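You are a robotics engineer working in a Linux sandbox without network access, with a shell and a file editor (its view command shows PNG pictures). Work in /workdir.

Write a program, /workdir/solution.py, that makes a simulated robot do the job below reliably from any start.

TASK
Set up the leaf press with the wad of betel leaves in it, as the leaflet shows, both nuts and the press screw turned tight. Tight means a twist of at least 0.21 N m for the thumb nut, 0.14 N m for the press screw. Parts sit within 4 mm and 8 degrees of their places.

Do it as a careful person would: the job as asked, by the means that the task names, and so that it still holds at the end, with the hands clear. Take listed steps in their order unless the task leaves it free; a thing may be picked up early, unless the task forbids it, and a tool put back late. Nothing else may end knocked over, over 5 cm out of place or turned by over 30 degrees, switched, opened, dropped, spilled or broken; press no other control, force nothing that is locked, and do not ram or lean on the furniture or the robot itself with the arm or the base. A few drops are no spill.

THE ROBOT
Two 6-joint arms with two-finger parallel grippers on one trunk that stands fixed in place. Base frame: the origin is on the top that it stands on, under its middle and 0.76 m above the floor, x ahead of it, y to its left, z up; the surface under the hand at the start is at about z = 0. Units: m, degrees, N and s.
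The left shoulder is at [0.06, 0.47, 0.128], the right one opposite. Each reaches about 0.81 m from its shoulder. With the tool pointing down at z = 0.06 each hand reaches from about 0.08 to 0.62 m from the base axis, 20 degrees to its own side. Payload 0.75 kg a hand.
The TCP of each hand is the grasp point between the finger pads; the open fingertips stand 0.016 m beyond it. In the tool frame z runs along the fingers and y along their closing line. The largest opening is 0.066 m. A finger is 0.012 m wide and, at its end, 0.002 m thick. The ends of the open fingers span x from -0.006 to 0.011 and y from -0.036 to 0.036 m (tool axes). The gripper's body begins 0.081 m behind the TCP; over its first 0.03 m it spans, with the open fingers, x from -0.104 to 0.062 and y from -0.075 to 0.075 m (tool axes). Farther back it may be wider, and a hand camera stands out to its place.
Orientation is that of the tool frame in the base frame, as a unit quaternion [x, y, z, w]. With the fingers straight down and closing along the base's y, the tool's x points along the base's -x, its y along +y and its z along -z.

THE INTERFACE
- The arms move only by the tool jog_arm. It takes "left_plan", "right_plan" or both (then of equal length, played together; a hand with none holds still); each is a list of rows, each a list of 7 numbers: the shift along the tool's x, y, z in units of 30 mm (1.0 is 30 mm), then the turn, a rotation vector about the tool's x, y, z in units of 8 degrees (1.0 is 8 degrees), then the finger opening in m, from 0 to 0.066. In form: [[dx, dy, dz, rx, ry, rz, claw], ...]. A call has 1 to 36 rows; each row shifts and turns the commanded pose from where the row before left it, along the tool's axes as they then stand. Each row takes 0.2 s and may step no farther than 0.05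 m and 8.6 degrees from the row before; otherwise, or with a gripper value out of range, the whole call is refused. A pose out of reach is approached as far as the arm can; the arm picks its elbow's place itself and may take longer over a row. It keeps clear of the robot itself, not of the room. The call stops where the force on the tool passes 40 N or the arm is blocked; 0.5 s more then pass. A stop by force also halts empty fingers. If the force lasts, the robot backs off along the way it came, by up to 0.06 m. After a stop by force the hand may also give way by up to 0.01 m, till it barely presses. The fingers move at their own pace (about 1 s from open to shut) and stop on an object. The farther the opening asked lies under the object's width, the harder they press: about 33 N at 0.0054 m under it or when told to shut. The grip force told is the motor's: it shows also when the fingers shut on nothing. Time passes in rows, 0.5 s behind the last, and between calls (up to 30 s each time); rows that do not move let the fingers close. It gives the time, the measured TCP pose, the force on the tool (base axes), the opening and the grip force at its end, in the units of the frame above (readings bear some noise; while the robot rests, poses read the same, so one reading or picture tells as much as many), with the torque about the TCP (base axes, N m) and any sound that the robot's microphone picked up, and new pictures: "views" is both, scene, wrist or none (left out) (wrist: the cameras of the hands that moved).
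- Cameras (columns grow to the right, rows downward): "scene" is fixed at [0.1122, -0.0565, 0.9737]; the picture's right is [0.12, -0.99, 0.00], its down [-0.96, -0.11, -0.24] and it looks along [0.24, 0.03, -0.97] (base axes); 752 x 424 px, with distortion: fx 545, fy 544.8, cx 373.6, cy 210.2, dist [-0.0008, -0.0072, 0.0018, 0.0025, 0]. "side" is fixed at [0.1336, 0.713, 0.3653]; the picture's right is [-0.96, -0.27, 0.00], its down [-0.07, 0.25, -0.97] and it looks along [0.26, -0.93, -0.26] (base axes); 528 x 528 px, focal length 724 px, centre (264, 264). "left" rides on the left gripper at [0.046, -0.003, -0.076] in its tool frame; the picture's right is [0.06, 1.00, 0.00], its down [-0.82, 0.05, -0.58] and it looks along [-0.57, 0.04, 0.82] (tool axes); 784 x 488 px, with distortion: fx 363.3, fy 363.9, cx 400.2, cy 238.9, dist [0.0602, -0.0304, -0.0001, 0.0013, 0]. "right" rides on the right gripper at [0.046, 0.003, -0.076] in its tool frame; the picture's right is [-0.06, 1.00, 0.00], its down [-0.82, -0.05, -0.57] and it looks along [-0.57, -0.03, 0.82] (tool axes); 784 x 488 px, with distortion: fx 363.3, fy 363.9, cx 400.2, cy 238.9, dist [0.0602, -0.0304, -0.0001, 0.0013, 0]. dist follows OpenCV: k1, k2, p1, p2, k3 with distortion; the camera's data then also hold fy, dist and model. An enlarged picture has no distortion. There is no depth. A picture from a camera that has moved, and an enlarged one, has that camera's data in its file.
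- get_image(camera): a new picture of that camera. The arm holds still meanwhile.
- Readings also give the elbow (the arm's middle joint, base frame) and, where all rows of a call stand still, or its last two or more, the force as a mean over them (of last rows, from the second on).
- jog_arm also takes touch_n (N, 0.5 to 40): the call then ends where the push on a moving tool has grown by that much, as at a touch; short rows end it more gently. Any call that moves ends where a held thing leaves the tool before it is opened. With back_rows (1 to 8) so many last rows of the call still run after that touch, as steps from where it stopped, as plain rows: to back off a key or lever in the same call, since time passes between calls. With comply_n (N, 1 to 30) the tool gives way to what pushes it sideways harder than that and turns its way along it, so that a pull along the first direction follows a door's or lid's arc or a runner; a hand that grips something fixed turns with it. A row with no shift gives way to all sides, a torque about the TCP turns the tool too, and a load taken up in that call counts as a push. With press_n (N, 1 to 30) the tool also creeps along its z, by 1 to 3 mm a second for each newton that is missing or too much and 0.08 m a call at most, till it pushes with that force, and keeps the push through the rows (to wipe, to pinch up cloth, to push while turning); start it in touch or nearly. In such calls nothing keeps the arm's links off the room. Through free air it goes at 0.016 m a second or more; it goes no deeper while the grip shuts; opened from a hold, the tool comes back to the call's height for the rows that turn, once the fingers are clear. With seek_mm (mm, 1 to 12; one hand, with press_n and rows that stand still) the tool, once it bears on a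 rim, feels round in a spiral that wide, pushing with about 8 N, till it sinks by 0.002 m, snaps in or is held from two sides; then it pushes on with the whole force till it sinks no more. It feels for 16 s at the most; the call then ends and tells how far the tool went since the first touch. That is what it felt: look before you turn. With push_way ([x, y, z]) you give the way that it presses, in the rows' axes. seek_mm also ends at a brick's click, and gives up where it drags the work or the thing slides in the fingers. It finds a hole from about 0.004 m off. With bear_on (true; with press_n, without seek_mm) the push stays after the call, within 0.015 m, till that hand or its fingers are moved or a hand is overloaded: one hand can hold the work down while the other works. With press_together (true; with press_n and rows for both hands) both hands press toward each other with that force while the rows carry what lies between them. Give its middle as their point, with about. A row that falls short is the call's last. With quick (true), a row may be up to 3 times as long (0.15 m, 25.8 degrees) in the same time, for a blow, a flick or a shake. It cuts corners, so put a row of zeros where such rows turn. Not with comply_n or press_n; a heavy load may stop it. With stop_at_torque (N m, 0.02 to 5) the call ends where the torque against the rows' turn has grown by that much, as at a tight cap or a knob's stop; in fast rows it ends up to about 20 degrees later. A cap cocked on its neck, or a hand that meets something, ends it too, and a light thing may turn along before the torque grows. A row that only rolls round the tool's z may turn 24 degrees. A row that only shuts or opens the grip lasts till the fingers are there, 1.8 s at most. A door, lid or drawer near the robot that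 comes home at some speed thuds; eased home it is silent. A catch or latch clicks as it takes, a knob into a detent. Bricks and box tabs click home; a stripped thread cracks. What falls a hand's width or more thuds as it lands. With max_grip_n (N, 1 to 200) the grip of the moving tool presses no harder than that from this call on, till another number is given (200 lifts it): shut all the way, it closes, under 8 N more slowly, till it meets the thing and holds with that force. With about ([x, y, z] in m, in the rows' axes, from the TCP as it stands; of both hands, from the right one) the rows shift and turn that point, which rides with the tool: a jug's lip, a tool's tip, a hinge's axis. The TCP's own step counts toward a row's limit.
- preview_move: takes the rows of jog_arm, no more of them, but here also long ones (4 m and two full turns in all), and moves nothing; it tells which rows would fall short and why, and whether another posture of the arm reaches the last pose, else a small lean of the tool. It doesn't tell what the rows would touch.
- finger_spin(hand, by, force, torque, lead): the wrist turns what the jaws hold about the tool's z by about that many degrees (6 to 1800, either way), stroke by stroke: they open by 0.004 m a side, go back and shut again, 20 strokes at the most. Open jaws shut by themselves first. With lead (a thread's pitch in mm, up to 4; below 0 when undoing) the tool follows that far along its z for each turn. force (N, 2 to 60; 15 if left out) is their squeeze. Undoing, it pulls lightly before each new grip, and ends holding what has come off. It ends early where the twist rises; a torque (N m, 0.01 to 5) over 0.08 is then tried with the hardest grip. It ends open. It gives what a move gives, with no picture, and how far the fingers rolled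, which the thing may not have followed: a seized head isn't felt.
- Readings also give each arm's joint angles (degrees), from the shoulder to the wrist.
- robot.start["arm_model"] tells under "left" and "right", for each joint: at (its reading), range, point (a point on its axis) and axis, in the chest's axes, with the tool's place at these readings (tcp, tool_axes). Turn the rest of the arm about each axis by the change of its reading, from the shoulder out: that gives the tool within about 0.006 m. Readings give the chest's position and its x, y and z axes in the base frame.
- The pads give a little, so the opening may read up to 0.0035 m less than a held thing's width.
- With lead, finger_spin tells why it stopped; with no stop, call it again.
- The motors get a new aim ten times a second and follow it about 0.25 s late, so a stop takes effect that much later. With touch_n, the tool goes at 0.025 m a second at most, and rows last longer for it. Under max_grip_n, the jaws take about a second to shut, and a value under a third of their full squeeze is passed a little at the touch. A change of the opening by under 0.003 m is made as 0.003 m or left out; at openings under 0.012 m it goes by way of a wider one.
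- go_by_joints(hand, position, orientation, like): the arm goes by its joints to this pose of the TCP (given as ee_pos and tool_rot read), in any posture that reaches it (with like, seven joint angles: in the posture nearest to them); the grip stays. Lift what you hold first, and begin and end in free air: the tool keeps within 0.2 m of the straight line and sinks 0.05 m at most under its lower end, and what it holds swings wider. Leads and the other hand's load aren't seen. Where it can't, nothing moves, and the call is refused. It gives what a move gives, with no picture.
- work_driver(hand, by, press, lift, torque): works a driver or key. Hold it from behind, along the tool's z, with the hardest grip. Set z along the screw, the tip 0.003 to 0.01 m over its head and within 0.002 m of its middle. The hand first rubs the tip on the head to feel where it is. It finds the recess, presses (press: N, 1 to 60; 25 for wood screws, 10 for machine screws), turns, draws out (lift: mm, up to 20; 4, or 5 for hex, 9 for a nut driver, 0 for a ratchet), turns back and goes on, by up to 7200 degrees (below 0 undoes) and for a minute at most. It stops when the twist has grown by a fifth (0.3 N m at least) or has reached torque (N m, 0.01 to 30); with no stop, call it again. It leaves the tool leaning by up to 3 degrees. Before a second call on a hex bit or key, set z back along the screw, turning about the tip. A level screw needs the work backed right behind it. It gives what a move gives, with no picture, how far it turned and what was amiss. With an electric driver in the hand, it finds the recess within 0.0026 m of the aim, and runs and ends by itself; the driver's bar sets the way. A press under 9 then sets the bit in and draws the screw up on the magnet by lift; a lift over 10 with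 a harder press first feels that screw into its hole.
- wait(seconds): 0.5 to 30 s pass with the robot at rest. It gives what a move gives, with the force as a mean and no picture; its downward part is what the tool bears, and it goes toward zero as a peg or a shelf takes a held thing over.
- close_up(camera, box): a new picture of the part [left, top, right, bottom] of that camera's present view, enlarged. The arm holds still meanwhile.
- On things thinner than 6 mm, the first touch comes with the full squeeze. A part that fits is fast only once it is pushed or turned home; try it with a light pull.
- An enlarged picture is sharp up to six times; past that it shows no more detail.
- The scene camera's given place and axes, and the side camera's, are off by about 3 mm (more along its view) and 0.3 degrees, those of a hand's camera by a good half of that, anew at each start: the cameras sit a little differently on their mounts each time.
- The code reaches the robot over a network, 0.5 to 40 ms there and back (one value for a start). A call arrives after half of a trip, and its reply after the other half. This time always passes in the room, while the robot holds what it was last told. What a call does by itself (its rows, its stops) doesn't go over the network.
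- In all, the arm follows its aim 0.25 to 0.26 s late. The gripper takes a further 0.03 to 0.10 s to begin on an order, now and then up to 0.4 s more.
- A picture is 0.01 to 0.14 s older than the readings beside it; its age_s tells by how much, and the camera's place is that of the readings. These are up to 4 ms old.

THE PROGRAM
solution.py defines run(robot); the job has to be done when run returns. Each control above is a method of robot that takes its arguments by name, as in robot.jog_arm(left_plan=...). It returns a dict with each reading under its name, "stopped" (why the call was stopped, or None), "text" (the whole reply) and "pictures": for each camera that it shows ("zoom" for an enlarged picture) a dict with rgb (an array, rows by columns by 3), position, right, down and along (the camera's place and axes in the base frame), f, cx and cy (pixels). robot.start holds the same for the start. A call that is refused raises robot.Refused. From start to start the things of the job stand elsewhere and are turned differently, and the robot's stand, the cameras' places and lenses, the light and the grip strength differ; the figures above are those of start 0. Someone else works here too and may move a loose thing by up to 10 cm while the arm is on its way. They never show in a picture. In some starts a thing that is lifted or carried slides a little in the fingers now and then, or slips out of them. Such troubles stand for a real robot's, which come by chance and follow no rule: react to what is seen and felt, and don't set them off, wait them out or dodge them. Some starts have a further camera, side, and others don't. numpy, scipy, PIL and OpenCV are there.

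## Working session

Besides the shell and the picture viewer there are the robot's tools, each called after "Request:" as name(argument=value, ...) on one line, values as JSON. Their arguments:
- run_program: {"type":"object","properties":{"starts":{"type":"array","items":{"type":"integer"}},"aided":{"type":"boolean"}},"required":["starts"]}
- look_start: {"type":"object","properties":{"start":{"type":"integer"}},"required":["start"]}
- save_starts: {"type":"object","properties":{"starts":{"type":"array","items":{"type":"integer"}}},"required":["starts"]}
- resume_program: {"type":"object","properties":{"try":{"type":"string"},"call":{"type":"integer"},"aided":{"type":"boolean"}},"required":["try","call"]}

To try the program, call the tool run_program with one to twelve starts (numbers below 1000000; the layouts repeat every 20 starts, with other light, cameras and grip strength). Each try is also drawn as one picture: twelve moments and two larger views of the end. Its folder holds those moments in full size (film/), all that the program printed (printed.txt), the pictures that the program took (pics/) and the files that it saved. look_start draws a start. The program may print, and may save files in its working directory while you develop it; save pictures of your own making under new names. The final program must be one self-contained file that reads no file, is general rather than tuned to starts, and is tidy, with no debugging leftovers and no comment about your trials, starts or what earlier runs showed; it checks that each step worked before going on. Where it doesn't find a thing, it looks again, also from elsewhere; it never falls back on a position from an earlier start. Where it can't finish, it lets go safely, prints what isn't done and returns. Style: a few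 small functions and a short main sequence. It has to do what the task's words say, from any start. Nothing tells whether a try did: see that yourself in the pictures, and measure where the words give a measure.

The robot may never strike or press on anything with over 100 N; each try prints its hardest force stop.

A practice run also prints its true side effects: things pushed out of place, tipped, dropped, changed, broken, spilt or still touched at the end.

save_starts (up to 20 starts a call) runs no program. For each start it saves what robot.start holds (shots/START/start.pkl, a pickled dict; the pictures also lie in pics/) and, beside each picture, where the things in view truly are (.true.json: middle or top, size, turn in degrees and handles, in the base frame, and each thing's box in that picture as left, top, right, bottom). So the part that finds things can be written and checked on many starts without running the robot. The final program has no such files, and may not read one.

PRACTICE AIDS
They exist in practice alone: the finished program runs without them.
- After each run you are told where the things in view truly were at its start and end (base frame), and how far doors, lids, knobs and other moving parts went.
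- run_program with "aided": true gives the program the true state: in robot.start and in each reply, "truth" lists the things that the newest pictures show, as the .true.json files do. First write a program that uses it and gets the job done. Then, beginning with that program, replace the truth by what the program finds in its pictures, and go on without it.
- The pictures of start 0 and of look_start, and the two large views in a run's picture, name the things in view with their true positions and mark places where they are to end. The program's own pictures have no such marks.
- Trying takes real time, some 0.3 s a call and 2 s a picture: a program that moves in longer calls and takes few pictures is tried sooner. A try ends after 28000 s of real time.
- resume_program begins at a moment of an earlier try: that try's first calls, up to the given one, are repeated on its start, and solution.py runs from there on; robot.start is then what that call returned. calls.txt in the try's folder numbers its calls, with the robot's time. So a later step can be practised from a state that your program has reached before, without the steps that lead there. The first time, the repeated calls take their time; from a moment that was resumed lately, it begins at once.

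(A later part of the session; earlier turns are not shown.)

```bash
cd /workdir && cat src/f_find.py; cat t_ecc.py; cat t_held.py
```

```text
def above(x, low, high):
    return np.clip((x - low) / (high - low), 0, 1)


def colour_share(rgb, white, colour):
    """How well each pixel has the named colour, from 0 to 1."""
    rgb = rgb.astype(np.float32)
    c = np.log((rgb + 8) / white.astype(np.float32))
    red, blue, light = c[..., 0] - c[..., 1], c[..., 2] - c[..., 1], c.mean(axis=-1)
    plain = lambda: above(np.hypot(red, blue), 0.35, 0.18)
    return {
        "blue": lambda: above(blue, 0.08, 0.18) * above(blue - red, 0.25, 0.4),
        "teal": lambda: above(red, -0.15, -0.28) * above(abs(blue), 0.25, 0.15),
        "red": lambda: above(red, 0.15, 0.35) * above(red + 2 * blue, -0.4, -0.1),
        "green": lambda: above(red, -0.05, -0.15) * above(blue, -0.08, -0.2),
        "brass": lambda: np.maximum(above(blue, -0.28, -0.42) * above(abs(red), 0.55, 0.35), 0.8 * above(rgb[..., :2].min(axis=-1), 225, 245)),
        "white": lambda: plain() * above(light, -0.2, 0.3),
        "black": lambda: above(np.hypot(red, blue), 0.45, 0.25) * above(light, -0.25, -0.7),
        "steel": plain,
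    }[colour]()


def greens(view):
    """The same view, showing only how green each pixel is."""
    if view.greens is None:
        c = np.log((blur(view.rgb.astype(np.float32), 0.7) + 8) / view.white)
        share = above(c[..., 0] - c[..., 1], 0.05, -0.05) * above(c[..., 2] - c[..., 1], 0.06, -0.1)
        view.greens = copy.copy(view)
        view.greens.rgb, view.greens.slopes = np.dstack([share * 120 + 60] * 3).astype(np.uint8), None
    return view.greens


# kind: the radius of the circle that it shows from above and the height of that, the tilts it may stand at, the angles it may have fallen by,
# and its colours, each between two heights on it
LOOKS = {
    "frame": (0, 0.01, (0,), (), [("red", 0, 0.0155)]),
    "crossbar": (0, 0.016, (0, 30, -30, 55, -55, 90, -90), (90,), [("red", 0, 0.0111), ("brass", 0.0135, 1)]),
    "basket": (0.0232, 0.049, (17,), (76, 180), [("steel", 0, 1)]),
    "beaker": (0.0282, 0.052, (13,), (90,), [("steel", 0, 1)]),
    "piston": (0.0204, 0.0088, (17,), (109,), [("white", 0, 1)]),
    "wad": (0.0153, 0.0177, (), (90,), [("green", 0, 1)]),
    "screw": (0.019, 0.016, (), (90, 71, 180), [("black", 0.046, 0.061), ("steel", 0, 0.045)]),
    "nut": (0.0133, 0.014, (15, 45), (90, 180), [("brass", 0, 1)]),
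}
AREA = (0.04, -0.47), (560, 900), 0.001
SHIFTS = 0.0025 * np.array([(x, y, 0) for x in range(-7, 8) for y in range(-7, 8)])
ON_TABLE = np.array([0.01, 0.01, 1e-4, 1e-4, 1e-4, 0.1])
LOOSE = np.array([0.01, 0.01, 0.005, 0.2, 0.2, 0.2])


def mosaic(views, z, area=AREA):
    """The pictures laid on the level plane at height z, the sharpest on top; and where they show it."""
    total, weight = 0, 1e-9
    for view in views:
        w = (cv2.erode(view.ortho(view.free, *area, z), disc(1)) == 255) * np.float32(view.K[0, 0] / 500) ** 6
        total, weight = total + view.ortho(view.rgb, *area, z) * w[..., None], weight + w
    return (total / weight[..., None]).astype(np.uint8), weight > 1e-6


def changes(view, before):
    """Tells of points whether the two pictures of the fixed camera differ there."""
    change = np.log((blur(view.rgb, 1) + 15.0) / (blur(before.rgb, 1) + 15.0))
    mask = (blur(abs(change - np.median(change, axis=(0, 1))).max(axis=2), 1.5) > 0.17).astype(np.uint8)
    mask = cv2.morphologyEx(mask, cv2.MORPH_CLOSE, disc(3))
    return lambda P: sample(mask, view.project(P)) > 0


def find_board(kind, views):
    rgb, _ = mosaic(views, 0.008)
    mask = cv2.morphologyEx((colour_share(blur(rgb, 1), views[0].white, kind.split()[0]) > 0.5).astype(np.uint8), cv2.MORPH_OPEN, disc(5))
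    outlines = cv2.findContours(cv2.morphologyEx(mask, cv2.MORPH_CLOSE, disc(25)), cv2.RETR_EXTERNAL, cv2.CHAIN_APPROX_SIMPLE)[0]
    if not outlines:
        return None
    corners = cv2.boxPoints(cv2.minAreaRect(max(outlines, key=cv2.contourArea))) * AREA[2] + AREA[0]
    along = max(corners[1] - corners[0], corners[2] - corners[1], key=np.linalg.norm)
    short = max(0, 0.32 - np.linalg.norm(along)) / 2
    tries = [pose(turn_z(np.arctan2(along[1], along[0]) + half), (*(corners.mean(axis=0) + unit(along) * shift), 0))
             for half in (0, np.pi) for shift in (-short, short)]
    T, found, _ = max((fit(SHAPES[kind], T, views, ON_TABLE, (0.004, 0.002, 0.001)) for T in tries), key=lambda result: result[1])
    return T if found > 0.2 else None


class Level:
    """The pictures on one level plane, to search it for flat figures where that is allowed."""
    V, U = np.mgrid[-110:111, -110:111] * AREA[2]

    def __init__(self, views, z, allowed):
        v, u = np.mgrid[:AREA[1][1], :AREA[1][0]]
        P = np.dstack([u * AREA[2] + AREA[0][0], v * AREA[2] + AREA[0][1], u * 0 + z])
        rgb, ok = mosaic(views, z)
        use = ok & allowed(P)
        x, y, w, h = cv2.boundingRect(cv2.dilate(use.astype(np.uint8), np.ones(self.U.shape, np.uint8)) if use.any() else u.astype(np.uint8))
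        self.P, self.use, ok, img = (a[y:y + h, x:x + w] for a in (P, use, ok, blur(rgb.astype(np.float32), 1)))
        gx, gy = (cv2.Scharr(img, cv2.CV_32F, *way) / (32 * (blur(img.mean(axis=2), 3)[..., None] + 25)) for way in ((1, 0), (0, 1)))
        xx, yy, xy = ((a * b).sum(axis=2) for a, b in ((gx, gx), (gy, gy), (gx, gy)))
        scale = cv2.erode(ok.astype(np.uint8), disc(4)) / (xx + yy + 0.05 ** 2)
        self.eye, self.grain = views[0].eye, ((xx - yy) * scale, 2 * xy * scale)
        self.soft = [blur(grain, 1.2) for grain in self.grain]
        self.colour = functools.cache(lambda name: colour_share(img, views[0].white, name) * ok)

    @staticmethod
    def mean(img, where, factor=1):
        return cv2.filter2D(img.astype(np.float32), -1, (where * factor / where.sum()).astype(np.float32))

    def edge(self, where, normal):
        return self.mean(self.grain[0], where, np.cos(2 * normal)) + self.mean(self.grain[1], where, np.sin(2 * normal))

    def circle(self, radius, colour):
        r, share = np.hypot(self.U, self.V), self.colour(colour)
        score = self.edge(np.exp(-0.5 * ((r - radius) / 0.0015) ** 2), np.arctan2(self.V, self.U))
        return score + 0.5 * self.mean(share, r < radius) - 0.2 * self.mean(share, abs(r - radius - 0.008) < 0.004)

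    def turned(self, yaw):
        return self.U * np.cos(yaw) + self.V * np.sin(yaw), abs(self.V * np.cos(yaw) - self.U * np.sin(yaw))

    def slabs(self, kind, count):
        """For each of the spots where a red rectangle of its size lies, the poses that the frame or the crossbar may have there."""
        red, yaws, half = self.colour("red"), np.radians(np.arange(0, 180, 5)), SHAPES[kind].boxes[0, 1]
        outside = [np.maximum(abs(along) - half[0], across - half[1]) for along, across in map(self.turned, yaws)]
        scores = np.array([self.mean(red, (by < 0) & (by > -0.02)) - 0.7 * self.mean(red, abs(by - 0.006) < 0.005) for by in outside])
        for at in self.peaks(scores.max(axis=0), count):
            turns = [turn_z(yaws[scores[:, at[0], at[1]].argmax()]) @ rot([np.radians(roll), 0, 0]) for roll in LOOKS[kind][2]]
            yield [pose(R, self.P[at] - R @ (x, y, half[2] / 2) - UP * half[2] / 2) for R in turns for x in (0, 0.006, -0.006) for y in (0, 0.004, -0.004)]

    def cast(self, P):
        """Where the eye sees these points on the level, in pixels."""
        return ((self.eye + (P - self.eye) * (self.P[0, 0] - self.eye)[2] / (P - self.eye)[..., 2:]) - self.P[0, 0])[..., :2] / AREA[2]

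    def scan(self, kind, T):
        """The pose near T at which the part's edges and colours suit the level best, and a score for that."""
        shape, eye = SHAPES[kind], apply(inv(T), self.eye)
        P, tangent = shape.edges(eye, 0.004)
        along = unit(self.cast(apply(T, P + 1e-4 * tangent)) - self.cast(apply(T, P)) + 1e-12)
        spots, angle = self.cast(apply(T, P) + SHIFTS[:, None]), 2 * np.arctan2(along[:, 1], along[:, 0])
        hits = np.maximum(0, -sample(self.soft[0], spots) * np.cos(angle) - sample(self.soft[1], spots) * np.sin(angle))
        shares = [sample(self.colour(colour), self.cast(apply(T, Q) + SHIFTS[:, None])).mean(axis=1) for colour, Q in painted(kind, eye, 40)]
        score = coverage(hits, along) * (0.15 + np.mean(shares, axis=0))
        return pose(p=SHIFTS[score.argmax()]) @ T, score.max()

    def fallen(self, kind, count):
        """For each of the spots that have most of its colour, the poses that the part may have fallen into."""
        colour, low, high = LOOKS[kind][-1][0]
        blobs = blur((self.colour(colour) + (colour == "steel")) * self.use, 400 * LOOKS[kind][0])
        stances = [resting(kind, angle, yaw, UP * 0.004) for angle in LOOKS[kind][3] for yaw in np.radians(range(0, 360, 360 if angle == 180 else 10))]
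        middles = [apply(T, UP * (low + min(high, 2 * SHAPES[kind].middle[2])) / 2) for T in stances]
        for at in self.peaks(blobs, count):
            ray = self.P[at] - self.eye
            tries = [pose(p=self.eye + ray * (m - self.eye)[2] / ray[2] - m) @ T for T, m in zip(stances, middles)]
            yield [T for T, _ in sorted((self.scan(kind, T) for T in tries), key=lambda result: -result[1])[:8]]

    def peaks(self, score, count):
        rows, columns = np.nonzero((score == cv2.dilate(score, disc(7))) & self.use)
        best = np.argsort(-score[rows, columns])[:count]
        return list(zip(rows[best], columns[best]))


def resting(kind, angle, yaw, point):
    """The part tipped by angle and turned by yaw, with its middle over the point and its underside at the point's height."""
    R = turn_z(yaw) @ rot(np.radians(angle) * np.eye(3)[int(kind != "crossbar")])
    return pose(R, point - np.r_[(R @ SHAPES[kind].middle)[:2], (SHAPES[kind].points @ R[2]).min()])


def guesses(kind, views, allowed, count, fallen=False):
    """For each of the likeliest spots in these pictures from one eye, the poses that the part may have there."""
    radius, height, tilts, _, ((colour, _, _), *_) = LOOKS[kind]
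    level = Level(views, height + 0.006, allowed)
    if colour == "red":
        return list(level.slabs(kind, count))
    if kind == "screw":
        return list(level.fallen(kind, 1 + 2 * count))
    turns = [np.eye(3)] + [rot(np.radians(a) * turn_z(b)[0]) for a in tilts for b in np.arange(6) * np.pi / 3]
    found = [[pose(R, level.P[at] - R[:, 2] * height) for R in turns] for at in level.peaks(level.circle(radius, colour), count)]
    return found + list(level.fallen(kind, fallen * (1 + 2 * count)))


def painted(kind, eye, count):
    """For each of the part's colours, points that have it and that the eye sees, in the part's frame."""
    shape = SHAPES[kind]
    for colour, low, high in LOOKS[kind][-1]:
        P = shape.points[(shape.points[:, 2] >= low) & (shape.points[:, 2] <= high)]
        P = P[np.linspace(0, len(P) - 1, min(count, len(P))).astype(int)]
        P = P[~shape.hides(P, eye)]
        if len(P):
            yield colour, P


def coloured(kind, T, views, others=()):
    """The share of the part's visible surface that has its colours."""
    shares = []
    for view in views:
        for colour, P in painted(kind, apply(inv(T), view.eye), 120) if view.shows(T[:3, 3], -100) else ():
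            P = apply(T, P)
            seen = sample(view.free, view.project(P)[None])[0] == 255
            for other, place in others:
                seen &= ~other.hides(apply(inv(place), P), apply(inv(place), view.eye), 0.16)
            shares += list(colour_share(sample(view.rgb, view.project(P)[None])[0], view.white, colour)[seen])
    return np.mean(shares) if shares else 0


def refit(kind, T, views, spread, widths, others=()):
    """The part's pose near T, a score for how well it fits the pictures, and the share of it that is in sight.
    The wad's soft outline tells nothing of its tilt."""
    shown = views
    if kind == "wad":
        shown, spread = views + [greens(view) for view in views], spread * (1, 1, 0.3, 0.003, 0.003, 1)
    turns = (0, -0.35, 0.35) if kind == "screw" and widths[0] > 0.002 else (0,)
    T, found, sight = max((fit(SHAPES[kind], spun(T, turn), shown, spread, widths, others) for turn in turns), key=lambda result: result[1])
    return T, found * min(1, 0.5 + sight) * (0.35 + 0.65 * coloured(kind, T, views, others) if kind in LOOKS else 1), sight


def best_fit(kind, tries, views, others=(), spread=None):
    """Of these guesses, the pose that fits the pictures best, its score, and the share of it that is in sight."""
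    spread = (ON_TABLE if kind == "frame" or "board" in kind else LOOSE) if spread is None else spread
    fine = np.clip(min(0.8 * np.linalg.norm(view.eye - tries[0][:3, 3]) / view.K[0, 0] for view in views), 0.0003, 0.001)
    if len(tries) > 15:
        tries = sorted(tries, key=lambda T: -refit(kind, T, views[:1], spread, (0.003,), others)[1])[:10]
    for widths, count in (((0.003, 0.0015), 4), ((0.0015, 0.0008, fine, fine), 1)):
        results = sorted((refit(kind, T, views, spread, widths, others) for T in tries), key=lambda result: -result[1])
        tries = [T for T, _, _ in results[:count]]
    return results[0]
from dev import *
import re
num=lambda s:np.array([float(v) for v in s.split()])
for run in sys.argv[1:]:
    K={k['call']:k for k in pickle.load(open(f'runs/{run}/keep.pkl','rb'))}
    rows=[]; cur=None
    def flush():
        global rows
        if rows:
            A=np.array(rows); print(run[-2:],kind,side,len(A),'ecc',A[:,:2].mean(0),'sd',A[:,:2].std(0),'planned',A[:,2:4].mean(0),'hand',np.round(np.hypot(*A[:,4:6].T),0),'part',np.round(np.hypot(*A[:,6:8].T),0),'corr x %.1f'%np.corrcoef(A[:,0],A[:,2])[0,1])
        rows=[]
    for l in open(f'runs/{run}/log.txt'):
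        if 'TIGHTEN' in l: flush(); kind=l.split()[-1]; cur=None
        if re.search(r'look . grip',l): k=K[int(l.split()[0])]; side=k['side'][0]; R=(k['T']@inv(k['eye']))[:3,:3]; prev,cur=cur,dict(R=R)
        elif cur is None: continue
        elif 'fit grip' in l:
            d=num(re.search(r'\[([^\]]*)\]',l)[1])
            if prev and 'hand' in prev:
                M=turn_z(np.radians(284))[:2,:2]-np.eye(2); h=(prev['hand']@prev['R'])[:2]; p=(d@prev['R'])[:2]
                e=np.linalg.solve(M,p-h); rows.append([*e,*prev['plan'],*h,*p])
        elif 'ease left' in l: cur['plan']=(num(re.search(r'\[([^\]]*)\]',l)[1])@cur['R'])[:2]+(.5,0)
        elif 'fingers clasp' in l: cur['plan']=cur['plan']-(num(re.search(r'\[([^\]]*)\]',l)[1])@cur['R'])[:2]
        elif 'roll tighten' in l and 'STOP' not in l: cur['hand']=num(re.findall(r'\[([^\]]*)\]',l)[1])
    flush()
# scores of the held part's fit in recorded pictures; and of the same fit in a picture with empty fingers
from dev import *
import collections
D=collections.defaultdict(list); E=collections.defaultdict(list)
for run in sorted(r[5:] for p in sys.argv[1:] for r in glob.glob(f'runs/{p}*')):
    L=list(looks(run)); n=collections.Counter()
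    for i,(k,g) in enumerate(L):
        if k['held'] and n[k['held'][0]]<4:
            kind,T=k['held']; n[kind]+=1; v=g(); v.T=k['eye']
            D[kind].append(best_fit(kind,[nudge(T,np.r_[0,0,z,0,0,0]) for z in (0,.003)],[v],spread=SLID)[1])
            if n[kind]==1:
                k2,g2=L[(i*7)%len(L)]
                if not k2['held']: v=g2(); v.T=k['eye']; E[kind].append(best_fit(kind,[nudge(T,np.r_[x,0,z,0,0,0]) for z in (0,.005,-.005) for x in (0,.005,-.005)],[v],spread=SLID)[1])
for k in D: print(k,HELD[k],np.round(np.percentile(D[k],[0,3,10,25,50,90]),2),len(D[k]),'empty',np.round(sorted(E[k])[-4:],2))
```

```bash
cd /workdir && grep -n "MOUNT\|PRINT\|TIGHTEN" runs/034_start47/log.txt | tail -8; W=200 ./lg 034_start47 $(grep "TIGHTEN screw" runs/034_start47/log.txt | head -1 | awk '{print $1}') 9999 | head -75
```

```text
334:394 === MOUNT nut t 638 cpu 160s
373:436 === TIGHTEN nut
431:524 PRINT Trying again: the fingers don't get round the nut.
439:532 PRINT Trying again: the frame has moved.
452:547 === TIGHTEN nut
494:596 === MOUNT screw t 995 cpu 218s
545:660 PRINT Trying again: the screw has slid in the fingers.
594:730 === TIGHTEN screw
730   look l look_at learnt [-0.2 0.3 0.4][0.0 -0.0 0.1] | screw [289, -4, 148] y-22 t0
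730  inspect screw 0.37 0.18 0.16 0.14 best [288.9 0.6 117.4] t1 y98 lost: []
730 === TIGHTEN screw
731   travel l approach [291.0 1.8 213.4] tilt 1 miss [-0.4 1.1 -2.3][0.3 -0.0 -0.6]
732   look l approach learnt [0.1 0.1 -0.4][0.1 -0.0 0.0] | screw [289, -4, 148] y-22 t0
732    fit approach screw 0.30/1.00 [-0.4 1.0 -0.3][0.8 0.2 0.2] 1
733   roll grip -63 J6 -141.8 twist -0.11 w57.7 F [0.2 -2.4 1.8] [1.0 -1.9 -0.2] 
734   look l grip learnt [-0.5 -0.2 -0.3][0.1 -0.0 -0.1] | frame [290, -5, 72] y-70 t0; screw [289, -4, 148] y-22 t0
734    fit grip screw 0.29/1.00 [-0.5 0.1 -0.2][0.3 0.1 -0.0] 1
741   ease left 0.6 [0.8 -0.8 -0.6][-0.3 -0.1 0.1] 26.1/2.8/4 20.2/1.7/4 13.9/0.2/3 7.9/0.4/4 2.5/1.2/4 5.7/1.1/-2 0.6/1.1/1
743   fingers clasp 0 -> 40.6 22.0 [1.5 -0.2 3.1][-0.2 -0.1 0.2]
744   roll tighten 284 J6 140.7 twist 0.13 w40.6 F [-0.4 0.3 0.6] [-2.1 -1.4 -1.1] 
746   fingers release 57 -> 56.6 0.1 [-0.0 0.2 0.1][0.1 0.1 0.1]
747   roll grip -282 J6 -142.2 twist -0.05 w56.6 F [-1.1 1.5 -0.5] [-0.3 0.1 1.5] 
748   look l grip learnt [-0.0 -0.0 -0.3][-0.0 0.1 -0.1] | frame [290, -5, 72] y-70 t0; screw [289, -4, 147] y55 t0
748    fit grip screw 0.31/0.98 [-0.3 -0.0 -0.1][-0.0 0.1 16.5] 1
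749   ease left -1.2 [0.6 0.4 1.2][-0.4 -0.2 -0.0] -1.2/0.7/3
751   fingers clasp 0 -> 41.0 21.1 [1.1 0.1 3.3][-0.2 -0.2 0.5]
752   roll tighten 284 J6 140.5 twist 0.12 w41.0 F [-0.9 -0.5 0.3] [-1.4 -0.8 -1.2] 
754   fingers release 57 -> 57.0 0.2 [-0.5 0.8 3.2][0.0 0.1 0.1]
755   roll grip -282 J6 -142.4 twist -0.11 w57.0 F [-2.0 4.4 -2.8] [-0.2 -0.4 -1.2] 
756   look l grip learnt [0.0 -0.0 0.1][-0.0 -0.0 0.0] | frame [290, -5, 72] y-70 t0; screw [289, -4, 145] y133 t0
756    fit grip screw 0.35/1.00 [0.0 0.1 0.0][-0.1 -0.1 18.0] 1
760   ease left -2.4 [-0.3 -0.4 2.4][0.0 0.0 -0.0] -4.1/1.6/2 6.5/0.3/-3 1.2/0.2/4 -2.4/0.5/3
762   fingers clasp 0 -> 40.6 20.0 [0.6 -1.2 -0.1][-0.4 -0.2 0.3]
763   roll tighten 284 J6 140.8 twist 0.07 w40.6 F [1.6 -4.7 1.5] [-0.3 -0.3 -1.1] 
765   fingers release 57 -> 56.5 0.1 [0.1 0.2 0.2][-0.0 -0.0 0.2]
766   roll grip -283 J6 -142.2 twist -0.08 w56.5 F [0.5 -1.4 -0.5] [-0.2 -0.4 1.1] 
767   look l grip learnt [0.1 -0.0 0.0][-0.0 -0.0 0.0] | frame [290, -5, 72] y-70 t0; screw [289, -4, 144] y-151 t0
767    fit grip screw 0.33/1.00 [-0.2 0.1 0.2][0.1 0.1 16.3] 1
767   ease left 0.5 [0.3 0.3 -0.5][-0.1 -0.2 -0.1] 
769   fingers clasp 0 -> 41.0 21.5 [1.0 -0.2 0.9][-0.0 -0.2 0.4]
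770   roll tighten 284 J6 140.6 twist 0.12 w41.0 F [-0.1 0.2 0.3] [-0.8 -0.7 -1.3] 
772   fingers release 57 -> 57.0 0.0 [-0.1 0.1 1.1][-0.1 0.0 0.3]
773   roll grip -282 J6 -142.0 twist -0.10 w57.0 F [-3.8 6.8 -3.1] [-1.2 0.1 1.1] 
774   look l grip learnt [0.2 0.1 0.1][0.0 -0.0 0.1] | frame [290, -5, 72] y-70 t0; screw [289, -4, 143] y-73 t0
774    fit grip screw 0.34/0.98 [0.1 0.1 -0.0][0.2 -0.0 17.7] 1
775   ease left -0.7 [0.1 0.6 0.7][-0.4 -0.1 0.0] -0.7/0.6/3
777   fingers clasp 0 -> 40.6 20.6 [0.8 -0.1 0.4][-0.0 -0.2 0.4]
778   roll tighten 284 J6 140.8 twist 0.09 w40.6 F [-2.6 6.5 -1.3] [-0.9 -0.5 -1.3] 
780   fingers release 57 -> 56.6 0.0 [-0.2 0.6 0.9][0.3 0.2 0.4]
781   roll grip -282 J6 -141.8 twist -0.10 w56.6 F [-2.1 3.3 -1.5] [0.0 -0.5 0.3] 
782   look l grip learnt [-0.2 0.1 -0.0][0.0 0.0 0.0] | frame [290, -5, 72] y-70 t0; screw [289, -4, 142] y4 t0
782    fit grip screw 0.31/0.99 [-0.1 -0.1 0.1][-0.0 -0.1 17.3] 1
783   ease left -2.5 [0.9 0.1 2.5][-0.5 -0.3 -0.0] -2.5/0.9/3
785   fingers clasp 0 -> 41.0 19.7 [1.8 0.7 1.7][-0.1 -0.1 0.4]
786   roll tighten 284 J6 140.4 twist 0.13 w41.0 F [-4.8 8.7 -2.0] [-1.9 -1.1 -1.2] 
788   fingers release 57 -> 57.0 0.1 [0.0 0.1 0.2][0.1 -0.0 0.2]
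789   roll grip -282 J6 -141.9 twist -0.07 w57.0 F [3.9 -4.8 2.1] [0.3 -0.5 1.6] 
790   look l grip learnt [0.1 0.1 0.1][-0.0 -0.0 -0.0] | frame [290, -5, 72] y-70 t0; screw [289, -4, 140] y83 t0
790    fit grip screw 0.36/1.00 [-0.1 -0.2 0.1][0.1 0.0 18.4] 1
790   ease left 0.9 [1.2 -0.3 -0.9][-1.0 -0.5 0.3] 
792   fingers clasp 0 -> 40.6 20.9 [2.0 -0.5 -0.0][-0.4 -0.3 0.4]
793   roll tighten 284 J6 141.0 twist 0.14 w40.6 F [4.5 -9.9 7.0] [-0.7 -0.5 -1.0] 
795   fingers release 57 -> 56.6 0.1 [-0.4 0.6 1.6][0.3 0.2 0.3]
796   roll grip -283 J6 -142.2 twist -0.12 w56.6 F [-0.6 0.6 -0.4] [-0.5 -0.9 0.6] 
797   look l grip learnt [-0.0 -0.2 -0.1][-0.0 0.0 -0.1] | frame [290, -5, 72] y-70 t0; screw [289, -4, 139] y161 t0
797    fit grip screw 0.33/0.97 [-0.2 0.2 0.3][0.1 -0.1 18.8] 1
802   ease left 0.1 [-1.1 0.2 -0.1][0.2 0.2 -0.1] -3.2/1.0/3 6.1/0.7/-3 2.0/0.5/0 1.1/0.4/2 0.1/1.1/3
804   fingers clasp 0 -> 40.9 21.3 [-0.6 1.1 0.6][0.2 0.1 0.2]
805    ! jog_arm {'stop_at_torque': 0.1} {'stopped': 'stopped in row 23 (left hand): the torque grew by the amount asked; the commanded pose is now the measured one'}
805   roll tighten 284 J6 27.5 twist -0.29 w40.9 F [-1.4 4.3 0.1] [-0.1 -2.0 -0.4] STOP
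807   fingers release 57 -> 56.9 0.0 [0.0 0.1 -0.3][-0.0 -0.0 0.2]
808   roll grip -15 J6 12.0 twist -0.12 w56.9 F [-3.5 6.4 -3.6] [-0.5 1.4 -0.6] 
809   look l grip learnt [0.1 -0.5 -0.0][-0.2 0.1 -0.0] | frame [290, -5, 72] y-70 t0; screw [289, -4, 138] y-9 t0
809    fit grip screw 0.42/1.00 [0.4 0.3 0.1][0.2 0.1 10.2] 1
812   ease left -2.2 [0.1 -1.2 2.2][-0.3 -0.1 -0.2] 3.7/1.5/-4 2.3/1.0/-1 -2.2/1.2/3
814   fingers clasp 0 -> 40.7 27.9 [0.1 0.1 -0.0][0.1 0.1 0.2]
815   roll wrench 2 J6 12.3 twist 0.27 w40.7 F [-3.3 5.3 -0.5] [0.0 -0.0 0.0] 
816   roll wrench 2 J6 14.2 twist 0.29 w40.7 F [-3.3 5.1 -0.2] [0.0 0.0 -0.0] 
817   roll wrench 2 J6 16.3 twist 0.33 w40.7 F [-4.5 6.9 -0.4] [-0.1 0.0 -0.1] 
819   fingers release 57 -> 56.8 0.1 [-0.0 -0.0 -0.9][-0.0 -0.0 0.1]
821   look l sits learnt [0.1 0.4 0.2][0.1 0.1 0.2] | frame [290, -5, 72] y-70 t0; screw [289, -4, 138] y-13 t0
822   travel l look_at [284.7 68.8 257.2] tilt 0 miss [1.9 -0.6 0.5][0.2 0.0 -0.7]
823   fingers look_at 66 -> 65.8 0.0 [-0.3 0.6 0.1][0.2 0.2 0.2]
```

```bash
cd /workdir && W=200 ./lg 034_start47 436 547
```

```text
436   look r look_at learnt [-0.3 -0.8 0.2][-0.2 0.1 -0.0] | nut [307, -74, 134] y-168 t0; nut [272, 45, 142] y3 t0
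436  inspect nut 0.46 0.12 0.11 0.11 best [270.2 49.8 134.9] t1 y107 lost: []
436 === TIGHTEN nut
437   travel r use [250.0 -470.2 270.0] tilt 0 miss [0.4 1.2 1.9][-1.3 -0.1 -0.8]
438   travel l approach [274.1 48.5 190.7] tilt 1 miss [-0.3 -1.8 -1.0][0.0 0.6 0.1]
439   look l approach learnt [-0.1 0.1 0.4][-0.0 -0.0 -0.1] | nut [307, -74, 134] y-168 t0; nut [272, 45, 142] y3 t0
439    fit approach nut 0.41/0.94 [0.1 0.3 1.1][-1.6 -0.5 -0.1] 1
440   roll grip -81 J6 -141.8 twist -0.09 w39.2 F [-4.1 7.6 -2.2] [0.7 -1.6 0.1] 
441   look l grip learnt [-0.1 -0.3 -0.3][0.1 -0.1 -0.1] | frame [290, -15, 72] y-73 t0; nut [307, -74, 134] y-168 t0; nut [272, 45, 142] y3 t0
441    fit grip nut 0.46/0.95 [-0.2 -0.3 0.4][-0.0 0.1 0.0] 1
451   ease left -0.9 [-0.5 -0.7 0.9][0.0 0.1 0.3] 27.0/2.2/2 21.6/0.3/2 16.5/0.8/2 9.7/2.1/2 4.2/0.4/2 1.6/0.6/2 -2.4/1.9/-0 7.2/0.7/-3 3.6/1.0/3 -0.9/0.8/1
453   fingers clasp 0 -> 25.4 15.8 [-0.8 -0.4 -0.2][-0.0 -0.2 -0.2]
454   roll tighten 284 J6 141.8 twist 0.10 w25.3 F [-1.5 -1.3 0.2] [-1.3 -0.9 -0.6] 
456   fingers release 40 -> 40.3 0.1 [0.7 1.1 -0.7][0.2 -0.2 -0.0]
457   roll grip -284 J6 -141.7 twist -0.11 w40.3 F [0.3 -2.1 -1.3] [-1.0 0.4 -0.7] 
458   look l grip learnt [0.3 0.0 -0.2][0.0 -0.0 -0.1] | frame [290, -14, 72] y-73 t0; nut [308, -74, 134] y-168 t0; nut [272, 45, 141] y85 t0
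458    fit grip nut 0.46/0.96 [-0.2 0.3 -0.3][-0.4 0.0 0.0] 1
461   ease left 1.0 [-0.9 -0.3 -1.0][0.1 0.2 -0.2] 4.6/1.5/-2 3.1/0.3/2 1.0/1.0/3
463   fingers clasp 0 -> 26.8 16.4 [-0.4 0.1 0.0][-0.0 -0.0 -0.0]
464   roll tighten 284 J6 141.3 twist 0.12 w25.3 F [0.2 -2.8 -0.8] [-0.1 -2.5 -0.4] 
466   fingers release 40 -> 40.3 0.1 [0.8 1.2 -0.7][0.2 -0.3 -0.0]
467   roll grip -283 J6 -141.4 twist -0.13 w40.3 F [3.4 -6.6 0.9] [-0.8 -0.1 -0.8] 
468   look l grip learnt [-0.1 0.1 -0.1][0.0 0.1 0.1] | frame [290, -14, 72] y-73 t0; nut [308, -74, 134] y-168 t0; nut [272, 45, 140] y175 t0
468    fit grip nut 0.43/0.96 [0.3 0.0 -0.1][-0.3 0.1 0.0] 1
468   ease left -1.4 [-0.4 -0.5 1.4][0.1 0.7 0.8] 
470   fingers clasp 0 -> 26.6 16.4 [-0.4 0.3 -1.1][0.0 0.2 -0.0]
471   roll tighten 284 J6 142.1 twist 0.17 w25.3 F [1.0 -4.5 3.9] [-4.3 1.1 0.1] 
473   fingers release 40 -> 40.3 0.0 [0.0 0.9 0.0][0.3 0.1 0.0]
474   roll grip -284 J6 -141.6 twist -0.17 w40.3 F [3.2 -7.2 1.7] [0.1 -0.2 -0.5] 
475   look l grip learnt [-0.0 0.0 0.1][0.0 -0.0 0.0] | frame [290, -12, 72] y-72 t0; nut [309, -71, 134] y-167 t0; nut [271, 47, 139] y-96 t0
475    fit grip nut 0.45/0.97 [-0.7 1.6 0.1][-0.3 0.0 0.0] 1
478   ease left -0.6 [-0.9 -0.3 0.6][0.1 0.1 -0.2] 6.2/2.5/-3 1.1/0.5/2 -0.6/0.9/2
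480   fingers clasp 0 -> 26.8 16.5 [-1.2 -0.4 -1.2][-0.2 0.0 -0.2]
481   roll tighten 284 J6 141.3 twist 0.15 w25.3 F [-2.0 -0.4 -0.4] [-2.5 0.1 -0.4] 
483   fingers release 40 -> 40.3 0.0 [0.7 1.4 -0.7][0.2 -0.2 -0.0]
484   roll grip -283 J6 -141.7 twist -0.12 w40.3 F [3.0 -6.0 1.6] [-0.9 0.3 -1.4] 
485   look l grip learnt [-0.0 -0.1 0.1][-0.0 0.0 0.0] | frame [290, -12, 72] y-72 t0; nut [309, -71, 134] y-167 t0; nut [271, 47, 138] y-5 t0
485    fit grip nut 0.49/0.97 [-0.1 0.1 0.1][-0.2 -0.0 0.0] 1
490   ease left -0.2 [-0.6 -0.4 0.2][0.1 0.1 0.2] 3.3/2.1/-4 2.6/0.3/2 2.2/0.2/2 1.9/0.2/3 -0.2/0.8/3
492   fingers clasp 0 -> 26.6 16.4 [-0.8 0.3 -1.4][0.2 -0.0 -0.0]
493   roll tighten 284 J6 142.1 twist 0.16 w25.3 F [-1.0 -1.5 0.8] [-4.2 0.8 -0.1] 
495   fingers release 40 -> 40.3 0.1 [0.7 1.2 -1.4][0.2 -0.3 -0.0]
496   roll grip -284 J6 -141.7 twist -0.09 w40.3 F [0.9 -0.8 -0.5] [-1.2 1.2 0.3] 
497   look l grip learnt [-0.0 -0.0 0.0][-0.0 -0.0 -0.1] | frame [290, -10, 72] y-72 t0; nut [309, -69, 134] y-167 t0; nut [271, 49, 137] y84 t0
497    fit grip nut 0.49/0.95 [-0.8 1.4 0.1][-0.2 0.0 0.0] 1
504   ease left -0.5 [-0.8 -1.1 0.5][-0.1 0.2 0.2] 5.9/1.1/-3 1.7/0.4/0 2.0/1.5/-2 1.0/1.6/-1 3.1/0.4/-4 1.6/0.5/1 -0.5/1.3/3
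506   fingers clasp 0 -> 26.9 16.5 [-0.3 0.5 -1.0][0.2 -0.0 -0.0]
507   roll tighten 284 J6 141.8 twist 0.16 w25.3 F [-2.0 -0.6 1.5] [-5.0 0.9 0.2] 
509   fingers release 40 -> 40.3 0.1 [1.1 1.0 -0.0][0.1 -0.4 -0.0]
510   roll grip -284 J6 -141.4 twist -0.08 w40.3 F [3.9 -7.4 1.2] [-1.2 0.2 -2.4] 
511   look l grip learnt [0.0 0.2 0.1][0.0 0.0 0.1] | frame [290, -8, 72] y-71 t0; nut [310, -66, 134] y-166 t0; nut [270, 51, 136] y175 t0
511    fit grip nut 0.47/0.99 [-0.7 2.4 0.1][-0.2 0.0 0.0] 1
514   ease left -0.2 [0.4 -1.0 0.2][-0.2 -0.1 0.0] 6.8/2.2/-3 2.1/0.8/2 -0.2/1.1/2
516   fingers clasp 0 -> 26.9 15.6 [0.4 0.1 -0.1][-0.1 -0.1 -0.0]
517   roll tighten 284 J6 141.5 twist 0.15 w25.3 F [0.3 -4.3 2.4] [-4.7 1.6 -0.4] 
519   fingers release 40 -> 40.3 0.1 [0.8 1.7 -1.4][0.4 -0.2 -0.0]
520   roll grip -284 J6 -141.0 twist -0.35 w40.0 F [-2.4 -9.7 -2.6] [-22.6 -12.1 -0.0] 
521   look l grip learnt [-0.4 0.1 -0.2][0.0 0.0 -0.1] | frame [294, -4, 74] y-70 t3; nut [319, -61, 136] y-165 t3; nut [277, 56, 137] y-96 t3
521    fit grip nut 0.08/0.50 [0.0 0.3 0.1][-0.1 0.1 0.0] 1
524   ease left 4.2 [0.6 1.8 -4.1][0.6 0.3 -0.2] 5.9/3.5/-4 4.4/1.7/3 4.2/1.8/10
524 PRINT Trying again: the fingers don't get round the nut.
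526   fingers back_off 50 -> 50.3 0.1 [7.4 5.0 -1.4][0.3 -0.1 0.9]
528   travel l look_at [245.0 11.4 206.3] tilt 0 miss [-0.6 -2.7 -1.0][-0.3 0.5 0.2]
529   fingers look_at 66 -> 66.0 0.1 [-0.1 -0.5 -0.1][-0.1 0.1 0.0]
530   look l look_at learnt [0.1 -0.3 0.2][-0.1 -0.0 0.1] | nut [311, -63, 134] y-165 t0; nut [269, 53, 135] y-61 t0
531   travel l look_at [204.1 36.6 188.6] tilt 17 miss [-1.6 -4.1 1.2][-0.4 0.5 0.2]
532   look l look_at learnt [0.3 -0.0 -0.2][-0.0 0.0 0.1] | nut [311, -63, 134] y-165 t0; nut [269, 53, 135] y-61 t0
532    fit confirm frame 0.08/0.53 [0.4 0.0 -0.0][0.0 -0.0 -0.7] 1
532 PRINT Trying again: the frame has moved.
534   fingers back_off 76 -> 66.0 0.0 [0.0 0.1 0.0][0.0 0.0 -0.0]
536   travel l use [250.0 469.8 270.0] tilt 0 miss [2.1 -2.6 1.1][1.2 0.3 0.4]
543    fit place blue board 0.78/0.88 [-0.1 0.0 0.0][0.0 -0.0 0.0] 1
543    fit place teal board 0.66/0.81 [0.1 -0.1 -0.1][0.0 0.0 -0.1] 1
543    fit place frame 0.46/0.49 [0.3 9.4 -0.0][0.0 -0.0 3.0] 1
543    search place frame 0.46 0.11 0.06 0.05 best [288.4 0.0 -0.0] t0 y110 -> 1
543  survey mount frame [290, -5, 72] y-70 t0; beaker [289, -6, 42] y-13 t0; basket [289, -6, 63] y21 t0; wad [287, -3, 51] y-113 t0; piston [290, -6, 82] y-128 t0; crossbar [289, -4, 124] y-70 t0; nu
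544   travel l look_at [290.6 103.3 206.7] tilt 0 miss [-1.3 -2.3 -1.3][0.1 0.4 0.1]
545   look l look_at learnt [-0.2 -0.2 0.4][-0.1 0.0 0.1] | nut [311, -63, 134] y-165 t0; nut [269, 53, 135] y-61 t0
546   travel l look_at [247.9 122.5 189.0] tilt 17 miss [-1.0 -4.2 -1.6][0.3 0.3 0.1]
547   look l look_at learnt [-0.1 0.3 -0.2][0.0 -0.1 -0.1] | nut [311, -63, 134] y-165 t0; nut [269, 53, 135] y-61 t0
547  inspect nut 0.48 0.41 0.15 0.12 best [267.8 58.7 128.5] t2 y107 lost: []
547 === TIGHTEN nut
```

```bash
cd /workdir && grep -n "MOUNT\|PRINT\|TIGHTEN" runs/034_start78/log.txt | tail -12; grep -h "fit place frame" runs/03[0-4]*/log.txt | cut -c1-100 | awk '{print $5,$6,$7,$8,$9,$10,$11}' | head -40
```

```text
86: 89 === MOUNT wad t 173 cpu 89s
121:125 === MOUNT piston t 222 cpu 103s
155:170 === MOUNT crossbar t 282 cpu 116s
195:217 === MOUNT nut t 349 cpu 134s
231:258 === TIGHTEN nut
317:377 PRINT Trying again: the nut is tight before it is down.
334:396 PRINT Trying again: the nut left the fingers.
351:413 === TIGHTEN nut
384:449 === MOUNT nut t 734 cpu 190s
423:488 === TIGHTEN nut
514:610 === MOUNT screw t 1022 cpu 225s
591:702 === TIGHTEN screw
0.49/0.65 [1.2 -3.7 -0.0][-0.0 -0.0 -0.1] 1
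0.49/0.61 [4.5 0.2 -0.0][-0.0 -0.0 0.1] 1
0.51/0.54 [-0.8 0.4 -0.1][-0.0 -0.0 -0.9] 1
0.47/0.86 [0.5 0.6 -0.1][0.0 0.0 -0.1] 1
0.47/0.85 [0.2 0.7 -0.1][0.0 0.0 0.1] 1
0.53/0.84 [0.1 0.1 0.1][0.0 -0.0 -0.1] 1
0.51/0.69 [0.9 0.3 0.1][-0.0 -0.0 0.3] 1
0.51/0.88 [-0.0 -0.1 -0.0][0.0 0.0 -0.0] 1
0.46/0.49 [0.3 9.4 -0.0][0.0 -0.0 3.0] 1
0.10/0.56 [1.0 -1.8 0.0][0.0 -0.0 -1.3] 1
0.56/0.54 [0.6 -0.3 -0.0][0.0 -0.0 0.1] 1
```

```bash
cd /workdir && SKIP="ease\|fingers\|wrench" W=190 ./lg 034_start78 258 414 | cut -c1-175; grep -B8 -A3 "fit place frame 0.49/0.6" runs/03[0-4]*/log.txt | grep "PRINT\|fit place frame\|confirm" | cut -c1-160
```

```text
258   look r look_at learnt [-0.4 -0.0 0.0][-0.0 0.0 0.1] | nut [253, -9, 141] y-116 t0; nut [424, -115, 15] y84 t0
258  inspect nut 0.50 0.14 0.14 0.14 best [250.5 -7.5 134.7] t1 y95 lost: []
258 === TIGHTEN nut
259   travel r approach [250.7 -5.5 190.6] tilt 1 miss [1.3 1.8 -1.1][-0.0 0.2 -0.2]
260   look r approach learnt [0.6 -0.1 0.1][-0.0 -0.1 -0.1] | nut [253, -9, 141] y-116 t0; nut [424, -115, 15] y84 t0
260    fit approach nut 0.60/0.94 [0.1 0.0 0.2][0.1 0.0 -0.0] 1
261   roll grip -105 J6 -141.9 twist -0.14 w38.9 F [-4.0 -10.0 -3.8] [-0.1 0.4 0.2] 
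262   look r grip learnt [-0.0 0.2 0.2][0.2 -0.1 -0.1] | frame [248, 52, 72] y-85 t0; nut [253, -9, 141] y-116 t0; nut [424, -115, 15] y84 t0
262    fit grip nut 0.40/0.94 [0.2 -0.3 1.3][-0.1 0.0 0.0] 1
271   roll tighten 284 J6 141.0 twist 0.14 w25.1 F [3.4 6.7 -0.2] [0.4 1.3 -0.2] 
274   roll grip -283 J6 -141.7 twist -0.09 w40.2 F [1.8 1.6 -0.8] [-0.5 -2.3 -0.5] 
275   look r grip learnt [0.2 -0.3 -0.3][-0.0 0.0 -0.3] | frame [249, 52, 72] y-86 t0; nut [253, -10, 140] y-51 t0; nut [424, -115, 15] y84 t0
275    fit grip nut 0.46/0.96 [0.1 -0.5 -0.7][-0.0 -0.2 -0.0] 1
278   roll tighten 284 J6 141.8 twist 0.11 w25.1 F [0.6 -1.0 0.4] [3.9 -5.9 -0.5] 
281   roll grip -284 J6 -141.8 twist -0.08 w40.2 F [1.7 2.9 -0.3] [-1.0 -1.6 -0.7] 
282   look r grip learnt [-0.1 -0.2 0.2][-0.0 -0.0 0.1] | frame [252, 48, 72] y-89 t0; nut [252, -14, 140] y37 t0; nut [424, -115, 15] y84 t0
282    fit grip nut 0.45/0.86 [-0.9 -4.0 -0.2][0.0 -0.2 -0.0] 1
292   roll tighten 284 J6 141.0 twist 0.13 w25.1 F [0.7 1.3 0.5] [1.7 -1.2 0.0] 
295   roll grip -283 J6 -142.0 twist -0.08 w40.2 F [0.7 2.6 -1.2] [-0.5 -1.3 -2.3] 
296   look r grip learnt [-0.1 0.2 0.1][0.1 -0.0 0.0] | frame [252, 48, 72] y-89 t0; nut [252, -14, 139] y127 t0; nut [424, -115, 15] y84 t0
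296    fit grip nut 0.47/0.99 [-0.1 -0.2 0.2][-0.0 -0.2 -0.0] 1
303   roll tighten 284 J6 141.3 twist 0.17 w25.4 F [-0.6 -3.7 0.5] [3.2 -4.2 -0.2] 
306   roll grip -284 J6 -141.7 twist -0.08 w40.2 F [1.2 2.1 -1.2] [-0.5 -1.3 -2.1] 
307   look r grip learnt [-0.2 -0.2 -0.0][-0.0 0.0 0.0] | frame [254, 46, 72] y-92 t0; nut [252, -16, 138] y-143 t0; nut [424, -115, 15] y84 t0
307    fit grip nut 0.48/0.91 [-0.6 -2.5 0.1][0.1 -0.3 -0.0] 1
313   roll tighten 284 J6 140.9 twist 0.13 w25.1 F [0.8 0.3 3.1] [2.5 -5.2 -0.2] 
316   roll grip -283 J6 -141.9 twist -0.11 w40.2 F [1.3 4.8 -1.1] [-0.4 -0.9 -3.6] 
317   look r grip learnt [0.1 -0.0 0.1][0.0 -0.0 0.0] | frame [255, 44, 72] y-93 t0; nut [251, -18, 137] y-53 t0; nut [424, -115, 15] y84 t0
317    fit grip nut 0.50/0.88 [-0.6 -1.9 -0.0][0.0 -0.2 -0.0] 1
324   roll tighten 284 J6 141.0 twist 0.10 w25.1 F [0.5 0.0 -0.5] [1.4 -2.3 -0.3] 
327   roll grip -283 J6 -141.7 twist -0.09 w40.2 F [0.2 0.2 -1.6] [-1.0 -2.1 -1.9] 
328   look r grip learnt [0.2 -0.0 -0.1][-0.0 -0.0 0.0] | frame [255, 44, 72] y-94 t0; nut [251, -18, 136] y37 t0; nut [424, -115, 15] y84 t0
328    fit grip nut 0.47/0.94 [0.1 -0.3 0.1][-0.0 -0.1 -0.0] 1
337   roll tighten 284 J6 141.1 twist 0.11 w25.1 F [2.2 4.8 0.3] [1.8 -1.5 -0.0] 
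340   roll grip -283 J6 -141.1 twist -0.07 w40.2 F [3.7 9.0 1.3] [0.5 -0.8 -0.6] 
341   look r grip learnt [-0.2 0.1 0.1][0.0 0.0 -0.0] | frame [255, 43, 72] y-94 t0; nut [251, -19, 135] y127 t0; nut [424, -115, 15] y84 t0
341    fit grip nut 0.45/1.00 [-0.0 -0.3 0.2][-0.0 -0.1 -0.0] 1
351    ! jog_arm {'stop_at_torque': 0.1} {'stopped': 'stopped in row 34 (right hand): the torque grew by the amount asked; the commanded pose is now the measured one'}
351   roll tighten 284 J6 121.4 twist -0.25 w25.1 F [-1.4 -2.3 0.6] [2.7 -1.8 -0.0] STOP
354   roll grip -15 J6 106.3 twist -0.09 w40.2 F [-0.5 0.0 -1.3] [0.2 -0.3 -0.0] 
355   look r grip learnt [-1.0 1.2 -0.4][0.1 0.2 0.2] | frame [255, 43, 72] y-94 t0; nut [251, -19, 134] y-123 t0; nut [424, -115, 15] y84 t0
355    fit grip nut 0.45/1.00 [-0.3 0.7 0.2][-0.0 0.1 0.0] 1
374   look r sits learnt [0.3 -0.1 0.1][-0.1 0.0 0.0] | frame [255, 43, 72] y-94 t0; nut [251, -19, 134] y-132 t0; nut [424, -115, 15] y84 t0
375   travel r look_at [244.2 32.2 247.0] tilt 17 miss [1.5 0.9 -0.7][-0.1 0.0 -0.8]
377   look r look_at learnt [0.6 0.2 0.2][0.0 0.0 -0.1] | nut [251, -19, 134] y-132 t0; nut [424, -115, 15] y84 t0
377    fit sits nut 0.29/1.00 [-2.4 -6.8 5.6][0.2 -0.1 -0.0] 3
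377  sits nut False
377 PRINT Trying again: the nut is tight before it is down.
380   travel r look_at [243.1 14.3 219.0] tilt 17 miss [-0.3 0.8 2.2][0.2 0.1 -0.6]
381   look r look_at learnt [0.2 0.0 -0.0][0.0 -0.1 -0.0] | nut [251, -19, 134] y-132 t0; nut [424, -115, 15] y84 t0
382   travel r look_at [189.8 20.5 187.9] tilt 17 miss [0.3 0.8 -0.5][-0.1 0.3 -0.5]
383   look r look_at learnt [-0.6 0.2 0.1][-0.0 0.0 0.1] | nut [251, -19, 134] y-132 t0; nut [424, -115, 15] y84 t0
383    fit confirm frame 0.11/0.35 [0.7 0.5 0.0][-0.0 0.0 -1.2] 1
383  inspect nut 0.41 0.13 0.11 0.09 best [248.4 -17.3 127.3] t1 y95 lost: []
383  route nut right lean 20 h5 SEAT 1.4s
384   travel r approach [244.1 -28.5 181.7] tilt 19 miss [1.4 1.4 1.1][-0.0 -0.1 -0.4]
385   look r approach learnt [0.0 -1.2 -0.7][-0.2 0.1 -0.1] | nut [251, -19, 134] y-132 t0; nut [424, -115, 15] y84 t0
385    fit approach nut 0.50/0.97 [-0.3 -0.1 0.4][1.6 0.7 0.1] 1
395   look r check_hand learnt [-0.0 0.2 -0.1][0.0 -0.0 0.0] | nut [251, -19, 134] y-132 t0; nut [424, -115, 15] y84 t0
395    fit check_hand nut 0.53/0.65 [-0.3 0.0 -0.0][0.0 -0.6 -0.0] 1
396    ! jog_arm {} {'stopped': 'stopped in row 6 (right hand): the held thing left the tool; the commanded pose is now the measured one'}
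400   travel r use [250.0 -469.8 270.0] tilt 0 miss [2.4 1.4 2.2][-1.3 0.6 0.2]
400  inspect nut  lost: ['nut']
401   travel l use [250.0 470.2 270.0] tilt 0 miss [2.2 0.2 2.8][0.7 -0.5 -0.3]
408    fit place blue board 0.64/0.67 [0.1 0.1 -0.0][-0.0 0.0 -0.1] 1
408    fit place teal board 0.61/0.76 [0.1 0.4 -0.1][0.0 0.0 0.1] 1
408    fit place frame 0.10/0.56 [1.0 -1.8 0.0][0.0 -0.0 -1.3] 1
408    search place frame 0.44 0.19 0.13 0.05 best [252.3 41.9 -0.0] t0 y85 -> 1
408  survey sightings frame [254, 40, 72] y-94 t0; beaker [255, 41, 42] y146 t0; basket [256, 41, 63] y-90 t0; wad [259, 42, 51] y-137 t0; piston [256, 42, 82] y106 t0; crossb
408    search sightings nut 0.23 0.14 0.13 0.13 best [277.0 -8.9 6.5] t15 y0 -> 0
409   travel r look_at [271.0 -67.0 212.2] tilt 0 miss [-0.9 -2.2 -0.5][-0.2 0.3 0.0]
411   look r look_at learnt [0.6 -0.1 0.2][-0.0 -0.1 0.0] | nut [249, -22, 134] y-132 t0; nut [424, -115, 15] y84 t0
412   travel r look_at [226.4 -86.1 193.7] tilt 17 miss [-1.2 0.5 -0.4][-0.2 0.2 -0.1]
413   look r look_at learnt [-0.5 -0.2 -0.1][0.0 0.1 -0.0] | nut [249, -22, 134] y-132 t0; nut [424, -115, 15] y84 t0
413  inspect nut 0.48 0.12 0.12 0.11 best [246.8 -20.2 127.5] t1 y85 lost: []
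413 === TIGHTEN nut
414   travel r approach [246.8 -17.9 183.5] tilt 1 miss [-1.5 0.3 -1.3][-0.0 0.5 -0.0]
runs/032_start49/log.txt:246    fit place frame 0.49/0.65 [1.2 -3.7 -0.0][-0.0 -0.0 -0.1] 1
runs/032_start49/log.txt-327 PRINT Trying again: the nut isn't to be found.
runs/032_start49/log.txt:338    fit place frame 0.49/0.61 [4.5 0.2 -0.0][-0.0 -0.0 0.1] 1
```

```bash
cd /workdir && cat src/c_kin.py; W=170 ./lg 032_start49 246 246 | grep survey | cut -c1-120;  W=170 ./lg 032_start49 338 338 | grep survey | cut -c1-120; grep -h "look . sits" runs/032_start49/log.txt | head -3 | cut -c1-150; grep survey runs/032_start49/log.txt | head -1 | cut -c1-120
```

```text
def turn_z(a):
    return np.array([[np.cos(a), -np.sin(a), 0], [np.sin(a), np.cos(a), 0], [0, 0, 1]])


def turn_y(a):
    return np.array([[np.cos(a), 0, np.sin(a)], [0, 1, 0], [-np.sin(a), 0, np.cos(a)]])


def spun(T, angle):
    return T @ pose(turn_z(angle))


def lifted(T, height):
    return pose(T[:3, :3], T[:3, 3] + UP * height)


def backed(T, distance):
    return T @ pose(p=(0, 0, -distance))


class Linkage:
    """The arm's kinematics in radians, with the elbow up and the wrist bent one way.
    errors: of the six joints' zeros, of the shoulder's place and tilt, and of the hand's place on the wrist."""
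    UPPER, FORE, HAND = np.array([0.0595, 0, 0.3]), 0.3, 0.1997
    KINK = np.arctan2(UPPER[0], UPPER[2])
    LIMITS = np.radians([[-170, -100, 14, -165, 12, -168], [170, 68, 170, 165, 123, 168]])

    def __init__(self, shoulder, errors=np.zeros(14)):
        self.shoulder, self.errors = shoulder, errors
        self.base = pose(rot([*errors[9:11], 0]), shoulder + errors[6:9])
        self.hand = errors[11:] + UP * self.HAND

    def forward(self, q):
        q = q + self.errors[:6]
        waist = turn_z(q[0])
        fore = waist @ turn_y(q[1] + q[2]) @ turn_z(q[3])
        R = fore @ turn_y(q[4]) @ turn_z(q[5])
        return self.base @ pose(R, waist @ turn_y(q[1]) @ self.UPPER + fore[:, 2] * self.FORE + R @ self.hand)

    def solve(self, T):
        """Joint angles for this pose; where it is too far, those of the stretched arm."""
        T = inv(self.base) @ T
        w, upper = T[:3, 3] - T[:3, :3] @ self.hand, np.linalg.norm(self.UPPER)
        bend = np.arccos(min(1, max(-1, (w @ w - upper ** 2 - self.FORE ** 2) / (2 * upper * self.FORE))))
        lean = np.arctan2(np.hypot(*w[:2]), w[2]) - np.arctan2(self.FORE * np.sin(bend), upper + self.FORE * np.cos(bend))
        q = [np.arctan2(w[1], w[0]), lean - self.KINK, bend + self.KINK]
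        M = (turn_z(q[0]) @ turn_y(q[1] + q[2])).T @ T[:3, :3]
        return np.array(q + [np.arctan2(M[1, 2], M[0, 2]), np.arctan2(np.hypot(*M[:2, 2]), M[2, 2]), np.arctan2(M[2, 1], -M[2, 0])]) - self.errors[:6]

    def spare(self, q):
        """How far each joint is from its nearer limit."""
        return np.minimum(q - self.LIMITS[0], self.LIMITS[1] - q)
246  survey sightings frame [259, -100, 72] y-106 t0; beaker [259, -101, 42] y29 t0; basket [259, -102, 63] y13 t0; wad 
338  survey sightings frame [259, -100, 72] y-106 t0; beaker [259, -101, 42] y29 t0; basket [259, -102, 63] y13 t0; wad 
 54   look r sits learnt [-0.1 -0.1 -0.2][-0.0 0.0 -0.0] | beaker [259, -101, 42] y30 t0
102   look l sits learnt [0.1 -0.0 0.0][-0.0 -0.0 -0.0] | basket [258, -101, 63] y12 t0
145   look l sits learnt [0.1 -0.2 0.2][-0.1 0.1 0.1] | wad [259, -100, 51] y-50 t0
  9  survey begin frame [259, -100, 72] y-106 t0; beaker [152, 82, 34] y126 t0; basket [272, 35, 31] y6 t20; wad [352, 7
```

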